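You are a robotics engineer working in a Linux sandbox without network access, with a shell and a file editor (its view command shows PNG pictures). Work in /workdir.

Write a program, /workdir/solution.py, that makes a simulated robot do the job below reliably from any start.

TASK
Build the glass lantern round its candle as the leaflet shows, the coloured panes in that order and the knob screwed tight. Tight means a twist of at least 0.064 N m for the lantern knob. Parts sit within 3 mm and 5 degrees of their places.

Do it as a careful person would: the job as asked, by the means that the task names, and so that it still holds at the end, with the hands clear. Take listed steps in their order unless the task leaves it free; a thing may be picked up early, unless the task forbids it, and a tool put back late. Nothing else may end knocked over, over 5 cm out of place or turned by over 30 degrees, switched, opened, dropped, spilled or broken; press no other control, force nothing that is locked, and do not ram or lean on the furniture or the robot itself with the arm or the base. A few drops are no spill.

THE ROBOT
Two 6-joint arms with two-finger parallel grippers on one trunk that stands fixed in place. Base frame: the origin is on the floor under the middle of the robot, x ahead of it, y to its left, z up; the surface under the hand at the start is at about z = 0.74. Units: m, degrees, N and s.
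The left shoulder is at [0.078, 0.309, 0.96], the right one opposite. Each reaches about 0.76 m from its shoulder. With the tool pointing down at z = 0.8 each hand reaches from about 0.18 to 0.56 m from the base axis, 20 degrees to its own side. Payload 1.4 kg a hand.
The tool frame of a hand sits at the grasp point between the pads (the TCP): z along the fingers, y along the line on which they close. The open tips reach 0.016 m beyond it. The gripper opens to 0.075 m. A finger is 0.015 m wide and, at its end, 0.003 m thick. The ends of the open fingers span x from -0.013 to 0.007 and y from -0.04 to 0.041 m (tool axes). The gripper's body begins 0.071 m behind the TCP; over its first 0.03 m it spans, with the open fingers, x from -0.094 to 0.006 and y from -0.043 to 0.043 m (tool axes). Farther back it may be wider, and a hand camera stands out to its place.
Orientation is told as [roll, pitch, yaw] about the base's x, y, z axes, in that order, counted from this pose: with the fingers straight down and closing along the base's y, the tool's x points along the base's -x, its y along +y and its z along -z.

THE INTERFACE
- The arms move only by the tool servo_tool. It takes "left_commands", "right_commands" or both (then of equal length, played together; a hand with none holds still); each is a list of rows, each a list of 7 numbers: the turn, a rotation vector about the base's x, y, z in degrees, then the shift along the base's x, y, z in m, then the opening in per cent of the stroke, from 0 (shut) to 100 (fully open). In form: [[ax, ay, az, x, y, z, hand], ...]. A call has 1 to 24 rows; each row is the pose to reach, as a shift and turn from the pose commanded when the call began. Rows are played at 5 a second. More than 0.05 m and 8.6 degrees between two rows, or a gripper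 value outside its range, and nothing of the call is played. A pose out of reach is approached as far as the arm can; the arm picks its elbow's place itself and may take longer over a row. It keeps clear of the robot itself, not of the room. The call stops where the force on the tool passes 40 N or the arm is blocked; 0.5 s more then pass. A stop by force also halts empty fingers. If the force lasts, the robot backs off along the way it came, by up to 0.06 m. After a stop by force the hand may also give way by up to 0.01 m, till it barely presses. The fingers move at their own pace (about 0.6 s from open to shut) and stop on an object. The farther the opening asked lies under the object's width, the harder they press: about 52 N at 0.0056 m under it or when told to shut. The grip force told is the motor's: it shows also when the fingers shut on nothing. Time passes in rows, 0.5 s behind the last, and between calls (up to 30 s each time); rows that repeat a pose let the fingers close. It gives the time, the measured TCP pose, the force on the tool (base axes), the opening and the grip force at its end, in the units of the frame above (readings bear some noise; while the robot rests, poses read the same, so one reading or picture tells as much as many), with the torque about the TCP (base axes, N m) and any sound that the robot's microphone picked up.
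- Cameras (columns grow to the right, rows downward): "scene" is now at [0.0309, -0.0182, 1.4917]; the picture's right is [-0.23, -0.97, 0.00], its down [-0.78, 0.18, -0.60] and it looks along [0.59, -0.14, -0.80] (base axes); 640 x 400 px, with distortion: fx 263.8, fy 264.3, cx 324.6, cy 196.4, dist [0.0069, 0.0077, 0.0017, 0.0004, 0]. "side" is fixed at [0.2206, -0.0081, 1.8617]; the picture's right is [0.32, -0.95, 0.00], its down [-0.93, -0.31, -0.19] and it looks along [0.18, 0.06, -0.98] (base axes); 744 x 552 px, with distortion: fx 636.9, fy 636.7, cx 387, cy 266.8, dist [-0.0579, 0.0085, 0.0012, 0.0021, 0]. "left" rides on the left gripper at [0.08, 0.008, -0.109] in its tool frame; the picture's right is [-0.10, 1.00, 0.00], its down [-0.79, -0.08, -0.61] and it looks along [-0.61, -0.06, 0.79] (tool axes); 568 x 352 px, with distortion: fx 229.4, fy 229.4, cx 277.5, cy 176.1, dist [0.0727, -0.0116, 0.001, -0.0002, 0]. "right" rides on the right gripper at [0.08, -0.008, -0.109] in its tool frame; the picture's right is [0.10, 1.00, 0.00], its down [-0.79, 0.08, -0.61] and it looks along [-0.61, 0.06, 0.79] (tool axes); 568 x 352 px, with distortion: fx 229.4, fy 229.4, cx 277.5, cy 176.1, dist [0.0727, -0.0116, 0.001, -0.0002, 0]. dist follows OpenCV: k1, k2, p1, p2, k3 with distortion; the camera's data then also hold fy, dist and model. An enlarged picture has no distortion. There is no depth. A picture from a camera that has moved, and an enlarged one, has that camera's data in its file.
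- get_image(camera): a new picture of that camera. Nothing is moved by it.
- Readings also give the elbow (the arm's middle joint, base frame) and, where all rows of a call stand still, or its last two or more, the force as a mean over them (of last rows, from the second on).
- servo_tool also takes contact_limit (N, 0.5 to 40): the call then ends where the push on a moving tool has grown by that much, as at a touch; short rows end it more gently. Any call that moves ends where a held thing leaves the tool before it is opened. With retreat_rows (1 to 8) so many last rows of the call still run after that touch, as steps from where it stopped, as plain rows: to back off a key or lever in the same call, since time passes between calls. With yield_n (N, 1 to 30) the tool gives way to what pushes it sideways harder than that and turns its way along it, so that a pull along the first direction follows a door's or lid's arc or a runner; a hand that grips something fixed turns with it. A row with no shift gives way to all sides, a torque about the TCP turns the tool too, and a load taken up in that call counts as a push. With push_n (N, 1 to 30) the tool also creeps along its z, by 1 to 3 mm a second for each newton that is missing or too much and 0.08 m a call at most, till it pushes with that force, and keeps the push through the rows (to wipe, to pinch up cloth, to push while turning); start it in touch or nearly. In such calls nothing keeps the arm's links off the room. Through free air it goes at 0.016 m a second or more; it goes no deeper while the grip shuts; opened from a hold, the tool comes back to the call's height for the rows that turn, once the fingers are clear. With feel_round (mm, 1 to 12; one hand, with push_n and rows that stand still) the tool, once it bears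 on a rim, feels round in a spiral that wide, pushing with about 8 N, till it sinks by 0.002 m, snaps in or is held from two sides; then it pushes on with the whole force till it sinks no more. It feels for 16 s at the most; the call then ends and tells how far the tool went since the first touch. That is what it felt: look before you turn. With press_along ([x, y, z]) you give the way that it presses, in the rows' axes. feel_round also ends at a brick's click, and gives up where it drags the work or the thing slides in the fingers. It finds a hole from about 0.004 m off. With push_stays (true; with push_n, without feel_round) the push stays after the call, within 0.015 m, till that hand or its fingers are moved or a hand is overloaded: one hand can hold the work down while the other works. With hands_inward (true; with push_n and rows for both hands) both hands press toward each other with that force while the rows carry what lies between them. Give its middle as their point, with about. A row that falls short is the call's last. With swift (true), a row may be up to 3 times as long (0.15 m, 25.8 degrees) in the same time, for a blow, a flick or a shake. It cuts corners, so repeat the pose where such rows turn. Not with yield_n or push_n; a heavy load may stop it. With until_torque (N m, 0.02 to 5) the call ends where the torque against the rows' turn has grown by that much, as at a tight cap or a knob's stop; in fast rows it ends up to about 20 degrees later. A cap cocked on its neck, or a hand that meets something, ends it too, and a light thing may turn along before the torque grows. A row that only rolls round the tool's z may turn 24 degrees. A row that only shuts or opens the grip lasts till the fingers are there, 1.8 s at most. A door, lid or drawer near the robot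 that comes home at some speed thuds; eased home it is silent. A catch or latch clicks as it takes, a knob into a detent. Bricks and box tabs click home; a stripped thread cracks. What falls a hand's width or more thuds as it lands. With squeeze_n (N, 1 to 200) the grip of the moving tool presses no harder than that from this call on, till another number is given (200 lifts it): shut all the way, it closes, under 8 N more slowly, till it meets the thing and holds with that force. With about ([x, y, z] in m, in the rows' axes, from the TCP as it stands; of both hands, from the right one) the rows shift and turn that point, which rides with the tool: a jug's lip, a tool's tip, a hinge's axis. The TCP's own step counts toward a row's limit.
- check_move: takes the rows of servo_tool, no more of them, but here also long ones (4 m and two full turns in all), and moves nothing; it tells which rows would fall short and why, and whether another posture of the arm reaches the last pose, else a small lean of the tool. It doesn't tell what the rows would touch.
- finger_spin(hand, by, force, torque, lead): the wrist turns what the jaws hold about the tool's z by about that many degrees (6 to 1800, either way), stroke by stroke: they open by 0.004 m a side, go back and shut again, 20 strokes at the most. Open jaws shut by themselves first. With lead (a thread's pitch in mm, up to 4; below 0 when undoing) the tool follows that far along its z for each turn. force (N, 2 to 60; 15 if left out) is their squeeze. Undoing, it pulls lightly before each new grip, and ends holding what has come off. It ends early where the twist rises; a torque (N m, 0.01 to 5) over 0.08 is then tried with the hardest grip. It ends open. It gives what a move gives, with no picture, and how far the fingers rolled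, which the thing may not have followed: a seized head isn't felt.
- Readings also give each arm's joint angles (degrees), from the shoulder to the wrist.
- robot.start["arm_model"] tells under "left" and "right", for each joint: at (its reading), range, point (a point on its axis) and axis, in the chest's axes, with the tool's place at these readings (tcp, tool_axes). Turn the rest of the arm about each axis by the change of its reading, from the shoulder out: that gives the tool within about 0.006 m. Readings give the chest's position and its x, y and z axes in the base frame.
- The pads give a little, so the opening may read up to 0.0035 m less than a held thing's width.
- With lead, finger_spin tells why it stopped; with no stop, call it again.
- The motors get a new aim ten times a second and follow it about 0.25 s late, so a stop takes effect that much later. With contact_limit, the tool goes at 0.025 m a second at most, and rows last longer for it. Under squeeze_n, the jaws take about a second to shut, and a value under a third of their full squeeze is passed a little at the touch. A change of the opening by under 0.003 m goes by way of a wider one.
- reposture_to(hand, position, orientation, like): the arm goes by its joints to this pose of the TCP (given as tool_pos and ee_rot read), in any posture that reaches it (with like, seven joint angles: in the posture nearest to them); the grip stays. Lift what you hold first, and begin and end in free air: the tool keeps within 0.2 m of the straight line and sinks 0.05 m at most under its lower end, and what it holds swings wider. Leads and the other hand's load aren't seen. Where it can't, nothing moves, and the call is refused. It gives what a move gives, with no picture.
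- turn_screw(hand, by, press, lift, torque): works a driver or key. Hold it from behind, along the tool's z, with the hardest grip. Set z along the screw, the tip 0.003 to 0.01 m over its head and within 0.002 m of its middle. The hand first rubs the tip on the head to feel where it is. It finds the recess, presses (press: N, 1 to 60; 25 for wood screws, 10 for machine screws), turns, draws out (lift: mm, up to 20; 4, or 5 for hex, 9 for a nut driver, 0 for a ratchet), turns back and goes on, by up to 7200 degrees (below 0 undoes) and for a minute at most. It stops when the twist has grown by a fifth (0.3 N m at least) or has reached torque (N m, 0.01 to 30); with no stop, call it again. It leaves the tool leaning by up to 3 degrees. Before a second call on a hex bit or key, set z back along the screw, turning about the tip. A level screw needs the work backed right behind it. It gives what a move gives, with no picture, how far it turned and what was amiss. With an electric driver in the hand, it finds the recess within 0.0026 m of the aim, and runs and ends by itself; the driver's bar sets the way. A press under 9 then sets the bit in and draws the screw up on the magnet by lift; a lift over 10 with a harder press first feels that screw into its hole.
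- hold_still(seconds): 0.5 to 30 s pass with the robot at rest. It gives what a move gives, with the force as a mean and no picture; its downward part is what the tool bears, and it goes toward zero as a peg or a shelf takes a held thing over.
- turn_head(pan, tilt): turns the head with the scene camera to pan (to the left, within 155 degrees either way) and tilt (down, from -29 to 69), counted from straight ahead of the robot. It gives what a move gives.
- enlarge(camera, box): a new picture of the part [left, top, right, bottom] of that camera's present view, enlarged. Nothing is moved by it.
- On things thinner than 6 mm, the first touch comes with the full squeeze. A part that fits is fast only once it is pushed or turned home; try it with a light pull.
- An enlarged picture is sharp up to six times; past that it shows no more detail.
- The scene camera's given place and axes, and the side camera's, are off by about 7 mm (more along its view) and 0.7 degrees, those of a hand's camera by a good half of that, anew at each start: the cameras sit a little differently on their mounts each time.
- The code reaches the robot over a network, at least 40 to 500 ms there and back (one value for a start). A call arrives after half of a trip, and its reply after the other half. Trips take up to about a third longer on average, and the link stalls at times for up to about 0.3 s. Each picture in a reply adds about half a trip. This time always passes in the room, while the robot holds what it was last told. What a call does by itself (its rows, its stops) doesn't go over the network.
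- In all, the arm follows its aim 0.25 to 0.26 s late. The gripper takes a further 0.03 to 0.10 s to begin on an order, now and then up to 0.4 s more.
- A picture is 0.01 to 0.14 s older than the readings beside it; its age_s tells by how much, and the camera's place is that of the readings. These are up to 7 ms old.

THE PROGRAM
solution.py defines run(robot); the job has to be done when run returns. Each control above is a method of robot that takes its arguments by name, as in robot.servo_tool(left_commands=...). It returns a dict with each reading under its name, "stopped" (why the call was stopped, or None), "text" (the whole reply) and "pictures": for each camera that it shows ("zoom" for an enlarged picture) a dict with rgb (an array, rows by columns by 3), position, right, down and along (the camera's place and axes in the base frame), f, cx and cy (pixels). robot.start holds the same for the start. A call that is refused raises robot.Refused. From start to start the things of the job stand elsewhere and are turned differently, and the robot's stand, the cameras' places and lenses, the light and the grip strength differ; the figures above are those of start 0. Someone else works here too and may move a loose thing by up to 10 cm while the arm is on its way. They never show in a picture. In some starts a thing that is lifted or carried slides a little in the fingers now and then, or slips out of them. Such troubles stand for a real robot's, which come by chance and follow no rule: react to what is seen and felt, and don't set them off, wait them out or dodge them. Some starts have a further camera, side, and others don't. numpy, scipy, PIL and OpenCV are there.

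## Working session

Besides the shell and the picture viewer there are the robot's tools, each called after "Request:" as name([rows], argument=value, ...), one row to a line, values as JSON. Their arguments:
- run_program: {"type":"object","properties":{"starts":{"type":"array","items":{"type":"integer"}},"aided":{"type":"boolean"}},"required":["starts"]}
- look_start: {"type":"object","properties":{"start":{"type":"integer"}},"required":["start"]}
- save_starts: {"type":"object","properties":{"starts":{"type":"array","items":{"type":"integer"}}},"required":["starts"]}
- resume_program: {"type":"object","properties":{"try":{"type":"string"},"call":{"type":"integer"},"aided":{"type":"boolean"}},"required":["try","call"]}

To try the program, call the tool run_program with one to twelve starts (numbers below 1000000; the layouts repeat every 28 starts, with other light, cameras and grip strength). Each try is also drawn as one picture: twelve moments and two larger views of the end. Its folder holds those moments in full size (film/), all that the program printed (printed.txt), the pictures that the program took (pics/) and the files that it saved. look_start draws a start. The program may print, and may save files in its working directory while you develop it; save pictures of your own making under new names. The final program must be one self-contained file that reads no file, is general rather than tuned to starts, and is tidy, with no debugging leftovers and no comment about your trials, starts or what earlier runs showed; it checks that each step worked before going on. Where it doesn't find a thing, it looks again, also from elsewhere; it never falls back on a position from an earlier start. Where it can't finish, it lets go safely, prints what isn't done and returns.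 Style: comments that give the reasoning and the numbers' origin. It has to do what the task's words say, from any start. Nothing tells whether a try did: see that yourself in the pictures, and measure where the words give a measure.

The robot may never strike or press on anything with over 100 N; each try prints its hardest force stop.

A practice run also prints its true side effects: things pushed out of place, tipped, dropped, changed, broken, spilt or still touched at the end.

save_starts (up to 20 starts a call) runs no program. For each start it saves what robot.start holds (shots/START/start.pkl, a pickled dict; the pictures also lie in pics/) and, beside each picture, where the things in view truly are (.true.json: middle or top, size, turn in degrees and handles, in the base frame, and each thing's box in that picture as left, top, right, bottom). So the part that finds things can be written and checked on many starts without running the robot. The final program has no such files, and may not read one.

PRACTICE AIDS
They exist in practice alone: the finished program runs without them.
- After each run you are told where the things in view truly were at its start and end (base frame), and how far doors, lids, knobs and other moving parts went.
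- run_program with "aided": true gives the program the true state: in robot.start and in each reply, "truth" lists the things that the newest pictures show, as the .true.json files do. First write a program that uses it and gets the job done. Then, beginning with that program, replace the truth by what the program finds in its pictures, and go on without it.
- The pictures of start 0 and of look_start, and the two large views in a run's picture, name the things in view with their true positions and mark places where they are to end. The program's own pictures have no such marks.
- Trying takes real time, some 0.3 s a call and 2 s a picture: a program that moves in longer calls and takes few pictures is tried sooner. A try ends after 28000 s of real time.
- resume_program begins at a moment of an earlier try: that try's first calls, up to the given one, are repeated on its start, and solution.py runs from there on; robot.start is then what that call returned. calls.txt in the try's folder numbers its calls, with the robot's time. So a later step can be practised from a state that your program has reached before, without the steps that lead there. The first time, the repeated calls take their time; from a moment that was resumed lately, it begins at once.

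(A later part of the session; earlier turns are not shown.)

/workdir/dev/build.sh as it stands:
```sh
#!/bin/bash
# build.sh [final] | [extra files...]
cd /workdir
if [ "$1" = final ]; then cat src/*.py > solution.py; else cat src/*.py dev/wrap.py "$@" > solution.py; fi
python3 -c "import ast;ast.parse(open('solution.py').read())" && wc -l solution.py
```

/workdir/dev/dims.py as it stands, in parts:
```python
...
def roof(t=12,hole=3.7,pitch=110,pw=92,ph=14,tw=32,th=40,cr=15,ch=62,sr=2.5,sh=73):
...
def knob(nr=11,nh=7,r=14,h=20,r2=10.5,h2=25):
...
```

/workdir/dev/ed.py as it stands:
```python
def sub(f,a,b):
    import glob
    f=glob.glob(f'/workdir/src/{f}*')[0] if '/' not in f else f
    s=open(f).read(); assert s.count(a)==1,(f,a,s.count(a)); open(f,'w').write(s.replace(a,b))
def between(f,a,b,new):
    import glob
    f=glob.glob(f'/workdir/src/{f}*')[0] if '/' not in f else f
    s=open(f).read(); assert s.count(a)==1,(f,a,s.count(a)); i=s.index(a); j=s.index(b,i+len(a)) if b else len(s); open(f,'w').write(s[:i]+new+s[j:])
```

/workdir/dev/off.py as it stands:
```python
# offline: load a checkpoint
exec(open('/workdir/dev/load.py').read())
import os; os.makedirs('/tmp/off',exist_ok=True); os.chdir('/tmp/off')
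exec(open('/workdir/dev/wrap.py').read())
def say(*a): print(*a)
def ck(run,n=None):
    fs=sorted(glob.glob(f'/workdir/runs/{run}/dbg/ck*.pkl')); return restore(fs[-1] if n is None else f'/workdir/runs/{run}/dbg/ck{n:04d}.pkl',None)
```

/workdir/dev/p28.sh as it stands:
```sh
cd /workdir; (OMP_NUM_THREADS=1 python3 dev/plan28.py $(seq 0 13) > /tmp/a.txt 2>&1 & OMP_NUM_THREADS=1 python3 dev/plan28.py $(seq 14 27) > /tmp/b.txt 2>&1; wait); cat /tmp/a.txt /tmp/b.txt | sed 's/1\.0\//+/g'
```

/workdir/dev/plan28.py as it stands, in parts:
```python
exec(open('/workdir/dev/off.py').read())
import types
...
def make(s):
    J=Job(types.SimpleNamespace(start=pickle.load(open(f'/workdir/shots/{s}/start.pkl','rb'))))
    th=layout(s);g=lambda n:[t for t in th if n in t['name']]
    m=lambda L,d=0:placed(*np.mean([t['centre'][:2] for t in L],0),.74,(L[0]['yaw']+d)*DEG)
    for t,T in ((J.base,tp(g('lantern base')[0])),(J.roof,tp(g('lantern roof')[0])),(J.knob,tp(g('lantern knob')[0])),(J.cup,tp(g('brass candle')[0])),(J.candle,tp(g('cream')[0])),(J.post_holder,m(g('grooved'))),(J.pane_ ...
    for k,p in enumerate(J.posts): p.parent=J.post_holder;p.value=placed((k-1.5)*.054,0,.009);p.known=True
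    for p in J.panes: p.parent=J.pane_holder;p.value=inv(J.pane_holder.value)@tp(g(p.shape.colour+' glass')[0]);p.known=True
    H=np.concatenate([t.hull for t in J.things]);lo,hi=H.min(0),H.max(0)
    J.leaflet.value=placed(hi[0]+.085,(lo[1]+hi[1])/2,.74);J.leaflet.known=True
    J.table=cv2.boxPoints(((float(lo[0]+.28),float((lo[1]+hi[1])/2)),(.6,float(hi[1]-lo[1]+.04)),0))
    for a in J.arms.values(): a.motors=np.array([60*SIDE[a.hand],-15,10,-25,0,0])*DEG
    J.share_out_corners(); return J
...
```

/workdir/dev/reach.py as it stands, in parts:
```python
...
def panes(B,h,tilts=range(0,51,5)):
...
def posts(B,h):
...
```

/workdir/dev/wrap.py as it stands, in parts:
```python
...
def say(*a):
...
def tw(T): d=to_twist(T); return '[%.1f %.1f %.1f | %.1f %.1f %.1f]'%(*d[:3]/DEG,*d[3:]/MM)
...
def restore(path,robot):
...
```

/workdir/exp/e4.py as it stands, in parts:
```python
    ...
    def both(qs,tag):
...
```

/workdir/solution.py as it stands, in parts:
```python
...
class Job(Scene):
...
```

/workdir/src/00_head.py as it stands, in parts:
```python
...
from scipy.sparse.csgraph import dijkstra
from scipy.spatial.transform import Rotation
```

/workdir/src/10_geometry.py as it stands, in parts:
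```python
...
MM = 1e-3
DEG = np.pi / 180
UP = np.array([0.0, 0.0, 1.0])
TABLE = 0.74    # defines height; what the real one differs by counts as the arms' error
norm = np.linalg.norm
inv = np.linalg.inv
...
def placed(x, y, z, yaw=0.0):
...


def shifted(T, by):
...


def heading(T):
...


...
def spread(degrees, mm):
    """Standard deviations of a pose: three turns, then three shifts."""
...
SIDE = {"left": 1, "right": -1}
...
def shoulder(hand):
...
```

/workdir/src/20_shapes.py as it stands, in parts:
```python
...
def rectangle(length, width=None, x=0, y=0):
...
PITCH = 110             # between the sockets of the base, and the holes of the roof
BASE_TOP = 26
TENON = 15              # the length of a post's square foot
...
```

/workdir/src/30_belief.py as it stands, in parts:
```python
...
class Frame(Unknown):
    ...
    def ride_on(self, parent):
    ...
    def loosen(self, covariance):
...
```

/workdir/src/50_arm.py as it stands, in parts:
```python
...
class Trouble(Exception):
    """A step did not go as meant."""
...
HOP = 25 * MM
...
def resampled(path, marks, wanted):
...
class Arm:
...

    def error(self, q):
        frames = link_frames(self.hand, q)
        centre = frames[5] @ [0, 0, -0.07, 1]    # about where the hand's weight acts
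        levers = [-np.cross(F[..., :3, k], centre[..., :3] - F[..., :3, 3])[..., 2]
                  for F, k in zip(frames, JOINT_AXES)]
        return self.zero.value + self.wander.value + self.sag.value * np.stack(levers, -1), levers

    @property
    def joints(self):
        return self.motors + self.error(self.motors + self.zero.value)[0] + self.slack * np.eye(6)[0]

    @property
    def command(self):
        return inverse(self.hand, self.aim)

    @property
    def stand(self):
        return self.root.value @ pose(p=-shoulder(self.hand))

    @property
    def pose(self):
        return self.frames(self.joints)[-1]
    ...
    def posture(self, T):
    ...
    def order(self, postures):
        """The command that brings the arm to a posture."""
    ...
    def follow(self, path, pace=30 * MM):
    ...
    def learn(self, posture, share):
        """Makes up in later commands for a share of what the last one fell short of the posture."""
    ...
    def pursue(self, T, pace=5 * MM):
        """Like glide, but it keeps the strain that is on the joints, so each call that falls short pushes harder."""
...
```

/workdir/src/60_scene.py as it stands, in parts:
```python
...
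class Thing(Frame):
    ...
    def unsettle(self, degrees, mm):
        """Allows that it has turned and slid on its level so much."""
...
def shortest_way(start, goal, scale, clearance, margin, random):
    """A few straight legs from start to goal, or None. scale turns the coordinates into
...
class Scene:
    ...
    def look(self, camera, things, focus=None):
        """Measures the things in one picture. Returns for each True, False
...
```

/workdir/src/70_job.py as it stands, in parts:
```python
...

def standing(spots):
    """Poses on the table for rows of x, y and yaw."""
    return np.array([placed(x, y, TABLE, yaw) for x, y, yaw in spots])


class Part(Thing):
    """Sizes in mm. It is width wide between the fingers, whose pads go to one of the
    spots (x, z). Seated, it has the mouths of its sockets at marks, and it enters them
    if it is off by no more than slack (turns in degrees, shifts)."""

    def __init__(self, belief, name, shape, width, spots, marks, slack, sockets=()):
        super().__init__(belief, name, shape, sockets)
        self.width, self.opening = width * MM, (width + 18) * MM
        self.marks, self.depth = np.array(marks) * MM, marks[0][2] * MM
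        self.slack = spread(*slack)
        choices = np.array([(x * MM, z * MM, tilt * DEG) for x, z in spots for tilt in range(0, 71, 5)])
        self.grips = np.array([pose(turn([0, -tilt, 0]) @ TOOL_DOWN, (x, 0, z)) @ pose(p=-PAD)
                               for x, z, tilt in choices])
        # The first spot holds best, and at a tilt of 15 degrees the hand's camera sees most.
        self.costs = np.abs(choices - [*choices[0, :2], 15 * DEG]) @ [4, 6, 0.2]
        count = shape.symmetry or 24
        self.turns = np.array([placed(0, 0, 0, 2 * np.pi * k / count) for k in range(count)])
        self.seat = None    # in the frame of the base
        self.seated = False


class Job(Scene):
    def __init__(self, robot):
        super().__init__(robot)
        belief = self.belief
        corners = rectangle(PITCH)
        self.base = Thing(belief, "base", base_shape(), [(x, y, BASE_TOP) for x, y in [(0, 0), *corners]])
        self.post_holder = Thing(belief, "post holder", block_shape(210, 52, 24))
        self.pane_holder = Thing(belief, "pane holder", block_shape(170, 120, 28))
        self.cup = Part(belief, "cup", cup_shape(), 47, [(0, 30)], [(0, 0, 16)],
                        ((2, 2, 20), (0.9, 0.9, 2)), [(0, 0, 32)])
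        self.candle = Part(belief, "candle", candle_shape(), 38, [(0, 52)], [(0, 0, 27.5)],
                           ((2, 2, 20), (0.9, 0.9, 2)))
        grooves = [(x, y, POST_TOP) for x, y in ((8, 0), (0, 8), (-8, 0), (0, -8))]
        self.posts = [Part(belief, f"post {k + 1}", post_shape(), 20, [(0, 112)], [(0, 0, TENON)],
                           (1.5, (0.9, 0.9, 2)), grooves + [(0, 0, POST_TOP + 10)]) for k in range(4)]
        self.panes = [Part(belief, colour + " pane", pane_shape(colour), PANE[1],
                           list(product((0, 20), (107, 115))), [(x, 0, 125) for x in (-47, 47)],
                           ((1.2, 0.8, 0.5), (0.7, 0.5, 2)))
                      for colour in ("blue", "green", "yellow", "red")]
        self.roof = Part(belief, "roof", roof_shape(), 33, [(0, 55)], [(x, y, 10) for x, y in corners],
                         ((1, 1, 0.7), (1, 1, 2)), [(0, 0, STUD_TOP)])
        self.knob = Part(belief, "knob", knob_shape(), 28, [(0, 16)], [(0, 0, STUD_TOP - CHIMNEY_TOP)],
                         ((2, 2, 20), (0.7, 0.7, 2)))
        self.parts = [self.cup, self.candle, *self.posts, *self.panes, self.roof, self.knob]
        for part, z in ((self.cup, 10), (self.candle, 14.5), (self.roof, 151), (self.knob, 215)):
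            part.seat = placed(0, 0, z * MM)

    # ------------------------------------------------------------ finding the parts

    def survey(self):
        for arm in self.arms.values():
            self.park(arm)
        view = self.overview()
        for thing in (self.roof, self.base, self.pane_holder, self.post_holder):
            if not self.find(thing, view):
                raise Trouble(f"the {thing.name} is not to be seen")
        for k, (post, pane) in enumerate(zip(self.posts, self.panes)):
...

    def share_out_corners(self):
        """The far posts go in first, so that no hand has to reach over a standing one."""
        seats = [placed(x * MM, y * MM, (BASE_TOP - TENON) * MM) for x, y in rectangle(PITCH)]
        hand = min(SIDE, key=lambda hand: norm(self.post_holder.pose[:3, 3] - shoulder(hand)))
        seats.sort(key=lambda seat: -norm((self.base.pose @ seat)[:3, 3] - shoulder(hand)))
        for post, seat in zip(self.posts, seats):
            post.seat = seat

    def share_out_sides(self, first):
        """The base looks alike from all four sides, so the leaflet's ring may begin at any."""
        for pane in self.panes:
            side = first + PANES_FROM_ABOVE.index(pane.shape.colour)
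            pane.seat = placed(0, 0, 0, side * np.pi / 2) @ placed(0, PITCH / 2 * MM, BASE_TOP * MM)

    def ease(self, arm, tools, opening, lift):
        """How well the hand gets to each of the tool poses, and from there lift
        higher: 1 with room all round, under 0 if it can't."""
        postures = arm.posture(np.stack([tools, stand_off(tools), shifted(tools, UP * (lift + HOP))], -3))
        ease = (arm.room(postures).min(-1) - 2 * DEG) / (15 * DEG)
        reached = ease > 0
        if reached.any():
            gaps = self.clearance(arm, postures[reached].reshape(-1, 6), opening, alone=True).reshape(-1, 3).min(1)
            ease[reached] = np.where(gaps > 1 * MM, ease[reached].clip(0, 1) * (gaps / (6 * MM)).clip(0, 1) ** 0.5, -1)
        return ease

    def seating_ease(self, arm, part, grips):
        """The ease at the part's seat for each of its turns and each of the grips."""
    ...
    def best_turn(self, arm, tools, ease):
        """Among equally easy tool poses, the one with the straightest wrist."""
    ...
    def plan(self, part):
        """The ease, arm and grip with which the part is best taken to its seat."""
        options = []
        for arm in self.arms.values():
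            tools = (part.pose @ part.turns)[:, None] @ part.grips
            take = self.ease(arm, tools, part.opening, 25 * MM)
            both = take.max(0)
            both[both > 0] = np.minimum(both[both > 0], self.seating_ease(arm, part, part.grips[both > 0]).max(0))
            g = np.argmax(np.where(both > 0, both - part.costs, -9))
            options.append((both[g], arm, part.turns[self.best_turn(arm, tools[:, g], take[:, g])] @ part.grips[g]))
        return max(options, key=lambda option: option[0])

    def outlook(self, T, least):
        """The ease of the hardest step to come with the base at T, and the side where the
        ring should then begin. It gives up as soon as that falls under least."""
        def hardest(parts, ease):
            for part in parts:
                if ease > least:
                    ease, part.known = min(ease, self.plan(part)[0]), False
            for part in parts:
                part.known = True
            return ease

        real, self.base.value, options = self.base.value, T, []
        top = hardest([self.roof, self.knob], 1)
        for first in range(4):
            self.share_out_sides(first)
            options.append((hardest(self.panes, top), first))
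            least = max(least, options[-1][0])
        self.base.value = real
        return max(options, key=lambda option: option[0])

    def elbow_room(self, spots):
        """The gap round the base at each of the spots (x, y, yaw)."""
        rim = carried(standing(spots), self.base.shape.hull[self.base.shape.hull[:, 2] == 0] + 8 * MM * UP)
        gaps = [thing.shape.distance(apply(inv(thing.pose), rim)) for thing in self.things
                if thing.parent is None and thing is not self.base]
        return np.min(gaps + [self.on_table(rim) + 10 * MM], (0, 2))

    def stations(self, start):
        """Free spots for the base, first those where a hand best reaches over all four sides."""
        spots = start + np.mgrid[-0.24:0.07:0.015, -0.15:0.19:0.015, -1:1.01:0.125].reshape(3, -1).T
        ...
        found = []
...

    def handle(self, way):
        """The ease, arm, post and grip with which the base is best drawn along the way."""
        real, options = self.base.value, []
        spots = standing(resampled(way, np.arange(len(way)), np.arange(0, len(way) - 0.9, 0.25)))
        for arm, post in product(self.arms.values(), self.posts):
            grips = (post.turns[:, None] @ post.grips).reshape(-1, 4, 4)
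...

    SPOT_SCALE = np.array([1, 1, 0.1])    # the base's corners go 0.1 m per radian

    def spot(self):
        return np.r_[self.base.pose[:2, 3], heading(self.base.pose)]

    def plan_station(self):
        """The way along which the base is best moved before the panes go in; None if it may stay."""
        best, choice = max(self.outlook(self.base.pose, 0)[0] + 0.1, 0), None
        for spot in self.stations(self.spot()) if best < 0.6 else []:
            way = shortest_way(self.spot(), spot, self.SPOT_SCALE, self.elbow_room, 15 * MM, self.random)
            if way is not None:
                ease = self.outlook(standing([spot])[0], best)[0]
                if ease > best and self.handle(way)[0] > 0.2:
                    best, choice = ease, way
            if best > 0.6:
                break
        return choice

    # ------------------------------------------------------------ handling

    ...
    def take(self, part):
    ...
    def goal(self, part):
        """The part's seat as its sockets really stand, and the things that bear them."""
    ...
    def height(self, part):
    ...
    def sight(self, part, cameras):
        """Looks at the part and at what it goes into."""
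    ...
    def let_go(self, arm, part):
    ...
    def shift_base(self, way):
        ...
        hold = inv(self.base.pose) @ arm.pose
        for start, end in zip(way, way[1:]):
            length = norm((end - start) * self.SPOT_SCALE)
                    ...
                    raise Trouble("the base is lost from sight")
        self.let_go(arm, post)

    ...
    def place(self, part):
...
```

```bash
cd /workdir && python3 - <<'EOF'
import sys; sys.path.insert(0,'/workdir/dev')
from ed import *
between('70','        def hardest(parts, ease):','    def elbow_room','''        real, self.base.value, options = self.base.value, T, []
        rest = [(part, part.parent, part.value) for part in self.parts if not part.seated]
        for first in range(4):
            self.share_out_sides(first)
            ease = 1
            for part, _, _ in rest:
                if ease > least:
                    ease = min(ease, self.plan(part)[0])
                    part.parent, part.value = self.base, part.seat
            for part, part.parent, part.value in rest:
                pass
            options.append((ease, first))
            least = max(least, ease)
        self.base.value = real
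        return max(options, key=lambda option: option[0])

''')
between('70','            g = np.argmax(np.where(both > 0','        return max(options, key=lambda option: option[0])\n\n    def outlook','''            both *= 1 - part.costs
            g = np.argmax(both)
            options.append((both[g], arm, part.turns[self.best_turn(arm, tools[:, g], take[:, g])] @ part.grips[g]))
''')
sub('70','(gaps / (6 * MM)).clip(0, 1) ** 0.5','(gaps / (4 * MM)).clip(0, 1) ** 0.5')
sub('70','28, [(0, 16)]','28, [(0, 17.5)]')
EOF
cat > /tmp/t.py <<'EOF'
exec(open('/workdir/dev/plan28.py').read().split("if __name__")[0])
def seat(J,n):
    for p in J.parts[:n]: p.parent=J.base;p.value=p.seat;p.seated=True
J=make(12);seat(J,2);a=J.arms['left']
for p in J.posts: print(p.pose[:2,3],J.ease(a,(p.pose@p.turns)[:,None]@p.grips,p.opening,.025).max(0).round(1))
p=J.posts[0];print(J.seating_ease(a,p,p.grips).max(0).round(1))
J=make(27);seat(J,6);a=J.arms['left'];J.share_out_sides(0)
for p in J.panes[:1]: print(p.pose[:2,3],J.ease(a,(p.pose@p.turns)[:,None]@p.grips,p.opening,.025).max(0).reshape(4,-1).round(1))
print(len(J.stations(J.spot())),J.elbow_room([J.spot()]))
J=make(23);seat(J,6);S=J.stations(J.spot());print(J.elbow_room([J.spot()]))
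for s in S: print((s-J.spot())/[MM,MM,DEG],J.outlook(standing([s])[0],0),shortest_way(J.spot(), s, J.SPOT_SCALE, J.elbow_room, 15 * MM, J.random) is not None,shortest_way(J.spot(), s, J.SPOT_SCALE, J.elbow_room, 8 * MM, J.random) is not None)
EOF
python3 /tmp/t.py
```

```text
[0.3  0.34] [ 1.   1.   1.   1.   1.   1.  -0.2 -0.5 -0.8 -1.  -1.  -0.3 -0.3 -0.6 -0.9]
[0.3  0.29] [ 1.   1.   1.   1.   1.   1.   0.7  0.3 -0.  -0.4 -0.8 -0.1 -0.4 -0.7 -1.1]
[0.3  0.23] [ 1.   1.   1.   1.   1.   1.  -0.2 -0.5  0.6 -1.  -1.  -0.3 -0.3 -0.6 -0.9]
[0.29 0.18] [ 1.   1.   1.   1.   1.   1.  -0.9 -1.  -1.  -1.  -1.  -1.  -1.  -0.1 -0.4]
[-4.  -4.  -4.  -4.  -4.  -4.  -0.2  1.   1.   1.   1.   1.   1.   1.   1. ]
[0.47 0.28] [[ 0.5  1.   1.   1.   1.   1.   1.   1.   1.   1.   1.   1.   1.   1.   1. ]
 [ 0.3  1.   1.   1.   1.   1.   1.   1.   1.   1.   1.   1.   1.   1.   1. ]
 [ 0.1  0.8  1.   1.   1.   1.   1.   1.   1.   1.   1.   1.   1.   1.  -1. ]
 [-0.   0.7  1.   1.   1.   1.   1.   1.   1.   1.   1.   1.   1.   1.   1. ]]
1 [0.02]
[0.02]
[0. 0. 0.] (np.float64(-0.004441921263962921), 2) True True
[  0.   -30.    -7.16] (np.float64(-0.021750851169073476), 2) True True
[15.    0.   21.49] (np.float64(-0.14768722068807807), 1) True True
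[  0.   -30.    14.32] (np.float64(-0.061265065550449825), 0) True True
[30.  0.  0.] (np.float64(-0.14768722068807807), 1) True True
[  0. -60.   0.] (np.float64(-0.14768722068807807), 1) True True
[ 30.   -30.     7.16] (np.float64(-0.14768722068807807), 1) True True
[ 15.   -45.   -21.49] (np.float64(-0.14768722068807807), 1) True True
[-15.   -75.   -14.32] (np.float64(-0.14768722068807807), 1) True True
[ 15.   -45.    28.65] (np.float64(-0.14768722068807807), 1) True True
[ 15.  -15.  -57.3] (np.float64(-0.02047352055290923), 1) True True
[  0.   -60.   -35.81] (np.float64(-0.14768722068807807), 1) True True
[-30.   -90.   -28.65] (np.float64(-0.14768722068807807), 1) True True
[ -45.   -105.     28.65] (np.float64(-0.14768722068807807), 0) False True
[-15.   -75.    50.13] (np.float64(-0.14768722068807807), 0) True True
[ 30. -60.   0.] (np.float64(-0.014505593665604074), 2) True True
```

```bash
cd /workdir && cat > /tmp/t.py <<'EOF'
exec(open('/workdir/dev/plan28.py').read().split("if __name__")[0])
def seat(J,n):
    for p in J.parts[:n]: p.parent=J.base;p.value=p.seat;p.seated=True
def top(J):
    im=np.full((330,400,3),255,np.uint8)
    px=lambda P:np.c_[200-P[:,1]*450,400-P[:,0]*450].astype(np.int32)
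    for t in J.things: cv2.polylines(im,[cv2.convexHull(px(t.hull))],True,(0,0,0) if t is not J.base else (0,0,255))
    cv2.polylines(im,[px(J.table)],True,(255,0,0));return im
ims=[]
for s in (23,27,10,11,9,13):
    J=make(s);seat(J,6);ims.append(top(J))
for r in ('014_start13','014_start17'): J=ck(r);ims.append(top(J))
cv2.imwrite('/tmp/m.png',np.vstack([np.hstack(ims[:4]),np.hstack(ims[4:])]))
for s,d in ((23,[.015,0,22*DEG]),(27,[0,0,0]),(27,[0,0,10*DEG])):
  J=make(s);seat(J,6);J.base.value=standing([J.spot()+d])[0];J.share_out_sides(0);print(s,J.elbow_room([J.spot()]))
  for a in J.arms.values():
    for p in J.panes: print(a.hand[0],p.name[0],*[''.join('.' if e<=0 else str(min(9,int(e*10))) for e in E.max(0).reshape(4,-1).max(0)) for E in (J.ease(a,(p.pose@p.turns)[:,None]@p.grips,p.opening,.025),J.seating_ease(a,p,p.grips))])
EOF
python3 /tmp/t.py
```

```text
23 [0.02]
l b ..7999999999999 ...............
l g ...999999999999 ............7..
l y ..9999999999999 .......599999..
l r ..4999999999999 .......899999..
r b ............... ...............
r g ..............7 .........6999..
r y ............... ...............
r r ............... ...........17..
27 [0.02]
l b 499999999999999 ...............
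l g 499999999999999 .......799999..
l y 399999999999999 .....14899.....
l r 599999999999999 ....299999999..
r b ............... ...............
r g ............... .......099999..
r y ............... ........79999..
r r ............... ............4..
27 [0.01]
l b 499999999999999 ...............
l g 499999999999999 ........69999..
l y 399999999999999 ....049999.....
l r 599999999999999 ....179999999..
r b ............... ...............
r g ............... .......399999..
r y ............... .........5999..
r r ............... ..........199..
```

View /tmp/m.png

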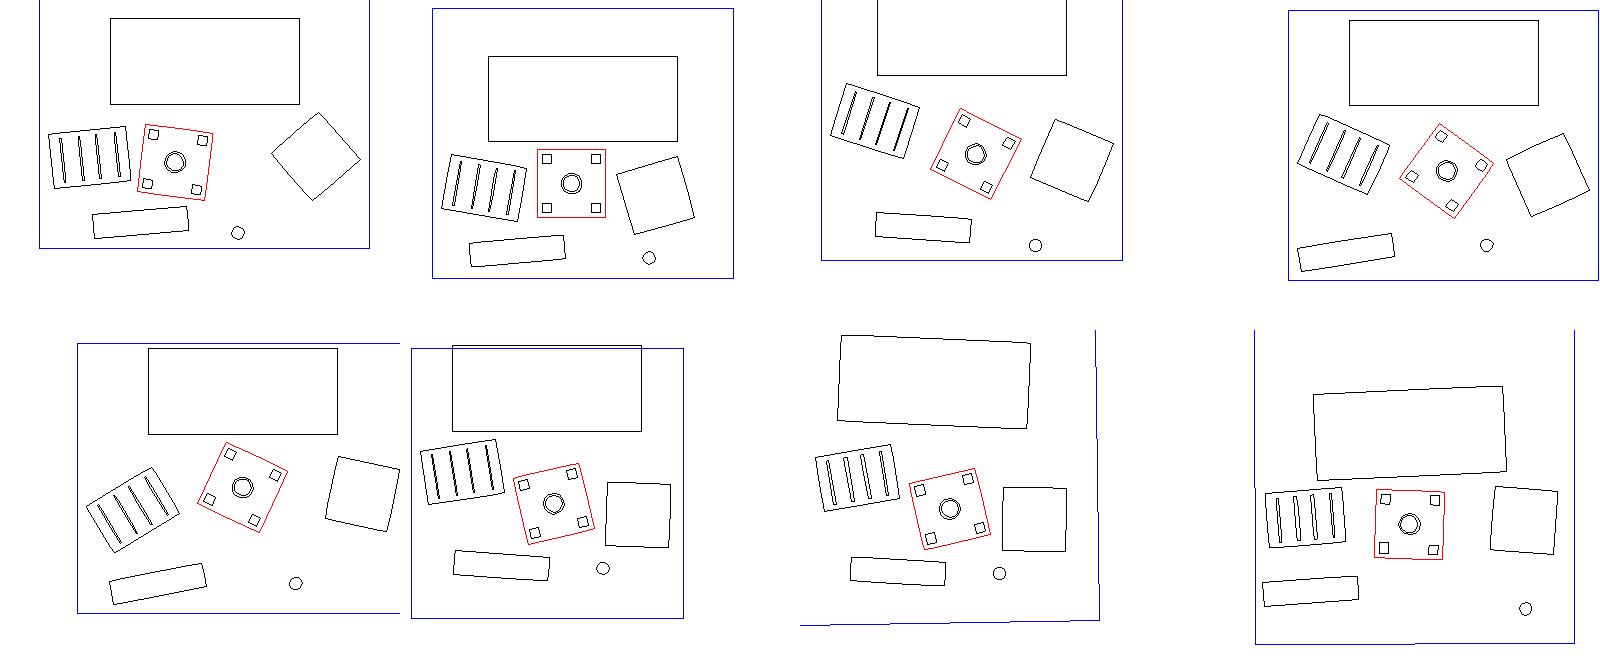

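```bash
cd /workdir && python3 - <<'EOF'
import sys; sys.path.insert(0,'/workdir/dev')
from ed import *
sub('00','from scipy.spatial.transform','from scipy.spatial import KDTree\nfrom scipy.spatial.transform')
between('70','def standing(spots):','class Part','''def standing(spots):
    """Poses on the table for rows of x, y and yaw."""
    return np.array([placed(x, y, TABLE, yaw) for x, y, yaw in spots])


SPOT_SCALE = np.array([1, 1, 0.1])    # the base's corners go 0.1 m per radian


''')
between('70','    def stations(self','    def handle(self','''    def stations(self):
        """Ways along which the base can slide, first to where a hand best reaches over all its sides."""
        steps = np.mgrid[-26:5, -16:19, -10:11].reshape(3, -1).T * 10 * MM
        steps = steps[np.argsort(norm(steps, axis=1))]
        spots = self.spot() + steps / SPOT_SCALE
        gaps = self.elbow_room(spots)
        free = gaps >= min(5 * MM, gaps[0])
        spots, tree = spots[free], KDTree(steps[free])
        tight = 1 + (10 * MM / gaps[free].clip(3 * MM)) ** 2
        lengths, before = dijkstra(tree.sparse_distance_matrix(tree, 18 * MM, output_type="coo_matrix").multiply(tight),
                                   indices=0, return_predecessors=True)
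        arm = min(self.arms.values(), key=lambda arm: norm(self.pane_holder.pose[:3, 3] - shoulder(arm.hand)))
        self.share_out_sides(0)
        room = np.full(len(spots), 30 * DEG)
        for pane in self.panes:
            tools = standing(spots)[:, None, None] @ (pane.seat @ pane.turns)[:, None] @ pane.grips[-9:-1:2]
            both = [arm.room(arm.posture(shifted(tools, UP * z))) for z in (0, pane.depth + HOP)]
            room = np.minimum(room, np.min(both, 0).max((1, 2)))
        merit = room - norm(spots[:, :2] - shoulder(arm.hand)[:2], axis=1) - 0.3 * lengths
        for _ in range(60):
            way = [merit.argmax()]
            if np.isfinite(merit.max()):
                while way[0]:
                    way.insert(0, before[way[0]])
                yield spots[way]
            merit[norm((spots - spots[way[-1]]) * SPOT_SCALE, axis=1) < 22 * MM] = -np.inf

''')
sub('70','''        spots = standing(resampled(way, np.arange(len(way)), np.arange(0, len(way) - 0.9, 0.25)))
''','''        spots = standing([*way[::4], way[-1]])
''')
between('70','    SPOT_SCALE = np.array([1, 1, 0.1])    # the base\'s corners go 0.1 m per radian\n\n    def spot','    # ------------------------------------------------------------ handling','''    def spot(self):
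        return np.r_[self.base.pose[:2, 3], heading(self.base.pose)]

    def plan_station(self):
        """The way along which the base is best moved before the panes go in; None if it may stay."""
        best, choice = max(self.outlook(self.base.pose, 0)[0], 0), None
        for way in self.stations() if best < 0.7 else []:
            ease = self.outlook(standing(way)[-1], best)[0]
            if ease > best and self.handle(way)[0] > 0.2:
                best, choice = ease, way
            if best > 0.7:
                break
        return choice

''')
between('70','        for start, end in zip(way, way[1:]):','        self.let_go(arm, post)','''        for _ in range(len(way) + 8):
            gaps = norm(((way - self.spot() + np.pi) % (2 * np.pi) - np.pi) * SPOT_SCALE, axis=1)
            if gaps[-1] < 5 * MM:
                break
            ahead = standing([way[np.minimum(gaps.argmin() + [1, 2], len(way) - 1)].mean(0)])[0]
            arm.pursue(ahead @ hold, 4 * MM)
            self.base.value = ahead
            self.base.unsettle(5, 10)
            if not any([self.look(camera, [self.base])[0] for camera in (arm.hand, "scene")]):
                raise Trouble("the base is lost from sight")
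''')
between('70','    def share_out_corners','    def share_out_sides','''    def share_out_corners(self):
        """The far corners come first, so that no hand has to reach over a standing
        post, and each gets the post that is best taken there."""
        seats = [placed(x * MM, y * MM, (BASE_TOP - TENON) * MM) for x, y in rectangle(PITCH)]
        hand = min(SIDE, key=lambda hand: norm(self.post_holder.pose[:3, 3] - shoulder(hand)))
        seats.sort(key=lambda seat: -norm((self.base.pose @ seat)[:3, 3] - shoulder(hand)))
        for k, seat in enumerate(seats):
            for post in self.posts[k:]:
                post.seat = seat
            self.posts[k:] = sorted(self.posts[k:], key=lambda post: -self.plan(post)[0])

''')
sub('70','''        self.parts = [self.cup, self.candle, *self.posts, *self.panes, self.roof, self.knob]
''','')
sub('70','''    # ------------------------------------------------------------ finding the parts
''','''    @property
    def parts(self):
        """In the leaflet's order."""
        return [self.cup, self.candle, *self.posts, *self.panes, self.roof, self.knob]

    # ------------------------------------------------------------ finding the parts
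''')
P='/workdir/dev/plan28.py'
sub(P,'float(lo[0]+.28)','float(min(lo[0]-.02,.26)+.3)')
sub(P,'hi[0]+.085','hi[0]+.095')
EOF
bash dev/p28.sh | sed 's/0\.\([0-9]\)\//\1:/g'
```

```text
0 r7:20 r+20 r9:30 r9:50 r9:35 l+25 [20 legs -200 10 5° dL449 h1.0r 24s] l8:45 l9:30 l9:30 l9:40 r+20 r7:30
1 r9:0 l+25 r9:30 l+20 l+20 l+15 [8 legs -80 50 -11° dL394 h1.0l 43s] l9:35 l9:35 l+25 l+25 r+25 l7:30
2 l7:25 l+25 l9:45 l9:35 l+25 l+15 [20 legs -200 -40 11° dL415 h1.0l 31s] l9:35 l9:45 l+25 l9:35 r+25 r7:30
3 r9:0 l+15 r+20 l+20 l+15 l+15 [11 legs -109 40 -11° dL374 h1.0l 39s] l8:35 l+20 l+25 l9:30 r+20 r7:30
4 l9:0 l9:30 l+25 l+20 l+15 l+15 [15 legs -150 0 5° dL335 h1.0l 45s] l+25 l+25 l+20 l9:40 r9:30 l7:30
5 r9:0 r+15 r+15 r+25 l+20 l+15 [12 legs -120 60 -17° dL393 h1.0l 33s] l+25 l+25 l9:30 l7:35 r+20 r7:30
6 r8:15 l+15 l9:30 l+15 l+15 l+15 [11 legs -109 40 -28° dL352 h1.0l 44s] l+20 l9:40 l+25 l+25 r+25 l7:30
7 l8:15 l9:30 l9:45 l9:30 l+25 l+15 [19 legs -190 -70 0° dL418 h1.0l 43s] l8:45 l+25 l9:30 l9:30 r+20 r7:30
8 r7:20 r+25 r9:40 r+20 r9:40 l9:45 [24 legs -240 60 -22° dL474 h1.0r 22s] l9:30 r8:50 l8:50 l9:40 r+20 r7:30
9 r8:15 r+20 r+25 r9:50 r+15 l9:30 [20 legs -200 -9 17° dL491 h1.0r 30s] l9:30 l9:35 l8:50 r8:50 r+20 r6:50
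10 r6:50 l+25 l9:40 l9:40 l+15 l+15 [8 legs -30 50 -40° dL496 h1.0l 12s] l8:55 l8:55 l9:35 l9:30 l9:50 l6:50
11 r9:0 r+15 r+15 r9:50 r+25 l+25 [17 legs -170 30 34° dL466 h1.0r 16s] l9:40 l8:50 l+25 l9:30 r+20 r6:50
12 l8:10 l+15 r8:60 l+25 l+15 l+15 [18 legs -180 -70 11° dL371 h1.0l 31s] l9:45 l+20 l9:30 l+25 r9:30 r6:50
13 l8:10 l+15 l9:35 l+20 l+20 l+15 [stay 10s] l9:45 l9:35 l9:30 l7:60 l9:35 l6:50
14 r7:25 r9:30 r9:40 r9:30 l9:50 l+25 [21 legs -209 -9 -28° dL446 h1.0r 30s] l9:35 l+25 l8:55 l9:35 r+20 r7:30
15 l9:0 l+15 l+20 l+20 l+15 l+15 [18 legs -180 -9 -57° dL300 h1.0l 57s] l+25 l+20 l9:30 l9:30 r+25 l7:30
16 l7:20 l+20 l9:40 l9:35 l+20 l+15 [18 legs -180 -70 0° dL435 h1.0l 34s] l9:35 l9:30 l+25 l8:50 r+25 r7:30
17 r9:0 r+15 r+20 l+25 l+25 l+15 [12 legs -120 -9 5° dL435 h1.0l 38s] l9:45 l+25 l9:30 l9:35 r+20 r7:30
18 l8:15 l+20 l9:40 l9:30 l+15 l+15 [22 legs -219 -30 5° dL334 h1.0l 37s] l9:30 l9:40 l9:30 l+25 r9:40 l7:30
19 r9:0 r+15 r+15 r+15 r+15 l+15 [12 legs -120 30 -17° dL456 h1.0l 37s] l9:35 r9:30 l+25 l9:30 r+20 r7:30
20 l8:15 l+15 l9:35 l9:30 l+15 l+15 [22 legs -180 -160 -11° dL457 h1.0l 45s] l9:35 l9:30 l9:30 l8:55 r+25 r7:30
21 r7:25 l+25 r9:40 l9:35 l9:35 l+15 [19 legs -190 -30 0° dL431 h1.0l 26s] l8:45 l+25 l9:30 l9:35 r+20 r7:30
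22 l9:0 l+15 l+25 l+20 l+15 l+15 [11 legs -109 19 34° dL363 h1.0l 46s] l9:35 l+20 l+25 l9:30 l9:40 l7:30
23 r6:30 r9:35 r9:55 l9:30 l+20 l+15 [15 legs -60 -110 11° dL540 h1.0l 8s] l3:60 l9:40 l9:40 l4:60 r+25 r6:50
24 r6:50 l9:30 r9:55 l9:40 l9:40 l+20 [23 legs -229 10 -11° dL372 h1.0l 40s] l9:40 l9:30 l+25 l+20 r+25 l7:30
25 l9:0 l+15 l9:30 r9:45 l+15 l+15 [19 legs -190 19 28° dL318 h1.0l 58s] l9:35 l+25 l+25 l+20 r9:35 l7:30
26 l9:0 l+15 l+20 l+15 l+15 l+15 [8 legs -70 -80 -11° dL410 h1.0l 39s] l+20 l8:50 l9:30 l9:30 r+25 l7:30
27 r7:25 r+25 l9:35 l+20 l+15 l+15 [2 legs -20 -20 11° dL476 h1.0l 6s] l9:30 l9:30 l8:50 l9:45 r9:35 l6:50
```

```bash
cd /workdir && python3 - <<'EOF'
import sys; sys.path.insert(0,'/workdir/dev')
from ed import *
sub('70','''    return np.array([placed(x, y, TABLE, yaw) for x, y, yaw in spots])
''','''    spots = np.asarray(spots)
    T = np.tile(placed(0, 0, TABLE), (len(spots), 1, 1))
    T[:, :3, :3], T[:, :2, 3] = Rotation.from_rotvec(np.outer(spots[:, 2], UP)).as_matrix(), spots[:, :2]
    return T
''')
sub('70','if best < 0.7 else','if best < 0.6 else')
sub('70','if best > 0.7:','if best > 0.6:')
EOF
cat > exp/f7.py <<'EOF'
def screw(self,arm,knob):
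    cams=[arm.hand,'scene']
    self.sight(knob,cams)
    grip=inv(knob.value)
    ease=self.ease(arm,self.goal(knob)[0]@knob.turns@grip,knob.opening,0); say('ease',ease)
    first=15*DEG*np.cumprod(ease[1:6]>0).sum(); last=-15*DEG*np.cumprod(ease[:-6:-1]>0).sum(); say('range',first/DEG,last/DEG)
    arm.load=None; knob.ride_on(self.roof); start=0; total=0; down=0
    def arc(a,b,dz=0):
        T=self.base.pose@knob.seat; T[:3,3]=knob.pose[:3,3]+dz*UP
        return arm.posture(np.array([T@placed(0,0,0,y)@grip for y in np.linspace(a,b,20)]))
    arm.grip(0,squeeze_n=8)
    for stroke in range(30):
        arm.follow(arc(start,last,-2*MM),20*MM); total+=start-last; start=first
        r=arm.reply; tq=r[arm.hand+'_ft_torque']
        self.roof.unsettle(1,2); self.look('scene',[self.roof]); ro=tw(inv(self.roof.seat)@self.roof.value)
        arm.grip(knob.opening+8*MM)
        back=arc(last,first); arm.follow(back); arm.learn(back[-1],.5)
        self.roof.unsettle(1,2); knob.loosen(np.diag(spread(.3,(.1,.1,.7))**2)); self.sight(knob,cams)
        say('R',stroke,round(total/DEG),'h %.2f'%(self.height(knob)/MM),'tq',tq,r[arm.hand+'_ft_force'],r[arm.hand+'_grip_force'],'roof',ro,tw(inv(self.roof.seat)@self.roof.value))
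        down+=self.height(knob)<.6*MM
        if down>5: break
        arm.grip(0,squeeze_n=[8,8,8,8,15,30][down])
Job.screw=screw
def main(robot):
    J=restore('/workdir/runs/021_start17/dbg/ck0266.pkl',robot)
    J.place(J.roof); J.place(J.knob)
EOF
dev/build.sh exp/f7.py
```

```text
1757 solution.py
```

Request:
resume_program(try="021_start17", call=266, aided=true)

```text
start 17: the program ran to its end; ended at 1252 s after 282 calls; force stops 0; side effects: none; picture: runs/022_start17/film.png
truly, at the start (base frame, m): lantern base middle [0.463, -0.021, 0.753], turned -92.0 degrees; grooved post middle [0.309, 0.279, 0.824], turned -86.0 degrees; grooved post middle [0.313, 0.225, 0.824], turned -86.0 degrees; grooved post middle [0.317, 0.171, 0.824], turned -86.0 degrees; grooved post middle [0.321, 0.117, 0.824], turned -86.0 degrees; red glass pane middle [0.479, 0.191, 0.809], turned 5.0 degrees; yellow glass pane middle [0.473, 0.271, 0.809], turned 5.0 degrees; green glass pane middle [0.483, 0.149, 0.809], turned 5.0 degrees; blue glass pane middle [0.476, 0.229, 0.809], turned 5.0 degrees; brass candle cup middle [0.321, -0.064, 0.756], turned 105.0 degrees; cream pillar candle middle [0.479, -0.165, 0.778], turned -4.0 degrees; lantern roof middle [0.472, -0.275, 0.776], turned 86.0 degrees; lantern knob middle [0.276, -0.279, 0.754], turned 141.0 degrees; post holder middle [0.315, 0.198, 0.752], turned -86.0 degrees; pane holder middle [0.478, 0.21, 0.754], turned -85.0 degrees; leaflet middle [0.667, -0.016, 0.873], turned -91.0 degrees
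truly, at the end (base frame, m): lantern base middle [0.463, -0.021, 0.753], turned -92.0 degrees; grooved post middle [0.41, 0.036, 0.826], turned 178.0 degrees; grooved post middle [0.406, -0.074, 0.826], turned 178.0 degrees; grooved post middle [0.52, 0.032, 0.826], turned 178.0 degrees; grooved post middle [0.516, -0.078, 0.826], turned 178.0 degrees; red glass pane middle [0.478, 0.191, 0.809], turned 5.0 degrees; yellow glass pane middle [0.472, 0.27, 0.809], turned 5.0 degrees; green glass pane middle [0.482, 0.15, 0.809], turned 5.0 degrees; blue glass pane middle [0.518, -0.024, 0.827], turned -92.0 degrees; brass candle cup middle [0.464, -0.021, 0.766], turned 163.0 degrees; cream pillar candle middle [0.464, -0.021, 0.793], turned 13.0 degrees; lantern roof middle [0.464, -0.022, 0.927], turned 88.0 degrees; lantern knob middle [0.464, -0.022, 0.969], turned -120.0 degrees; leaflet middle [0.667, -0.016, 0.873], turned -91.0 degrees; pink face cloth middle [0.33, -0.539, 0.757], its own corners [[0.324, -0.448, 0.743], [0.291, -0.563, 0.743], [0.4, -0.567, 0.753], [0.422, -0.451, 0.743]], 42% lying open; purple votive candle middle [0.274, -0.69, 0.774], turned -90.0 degrees
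```

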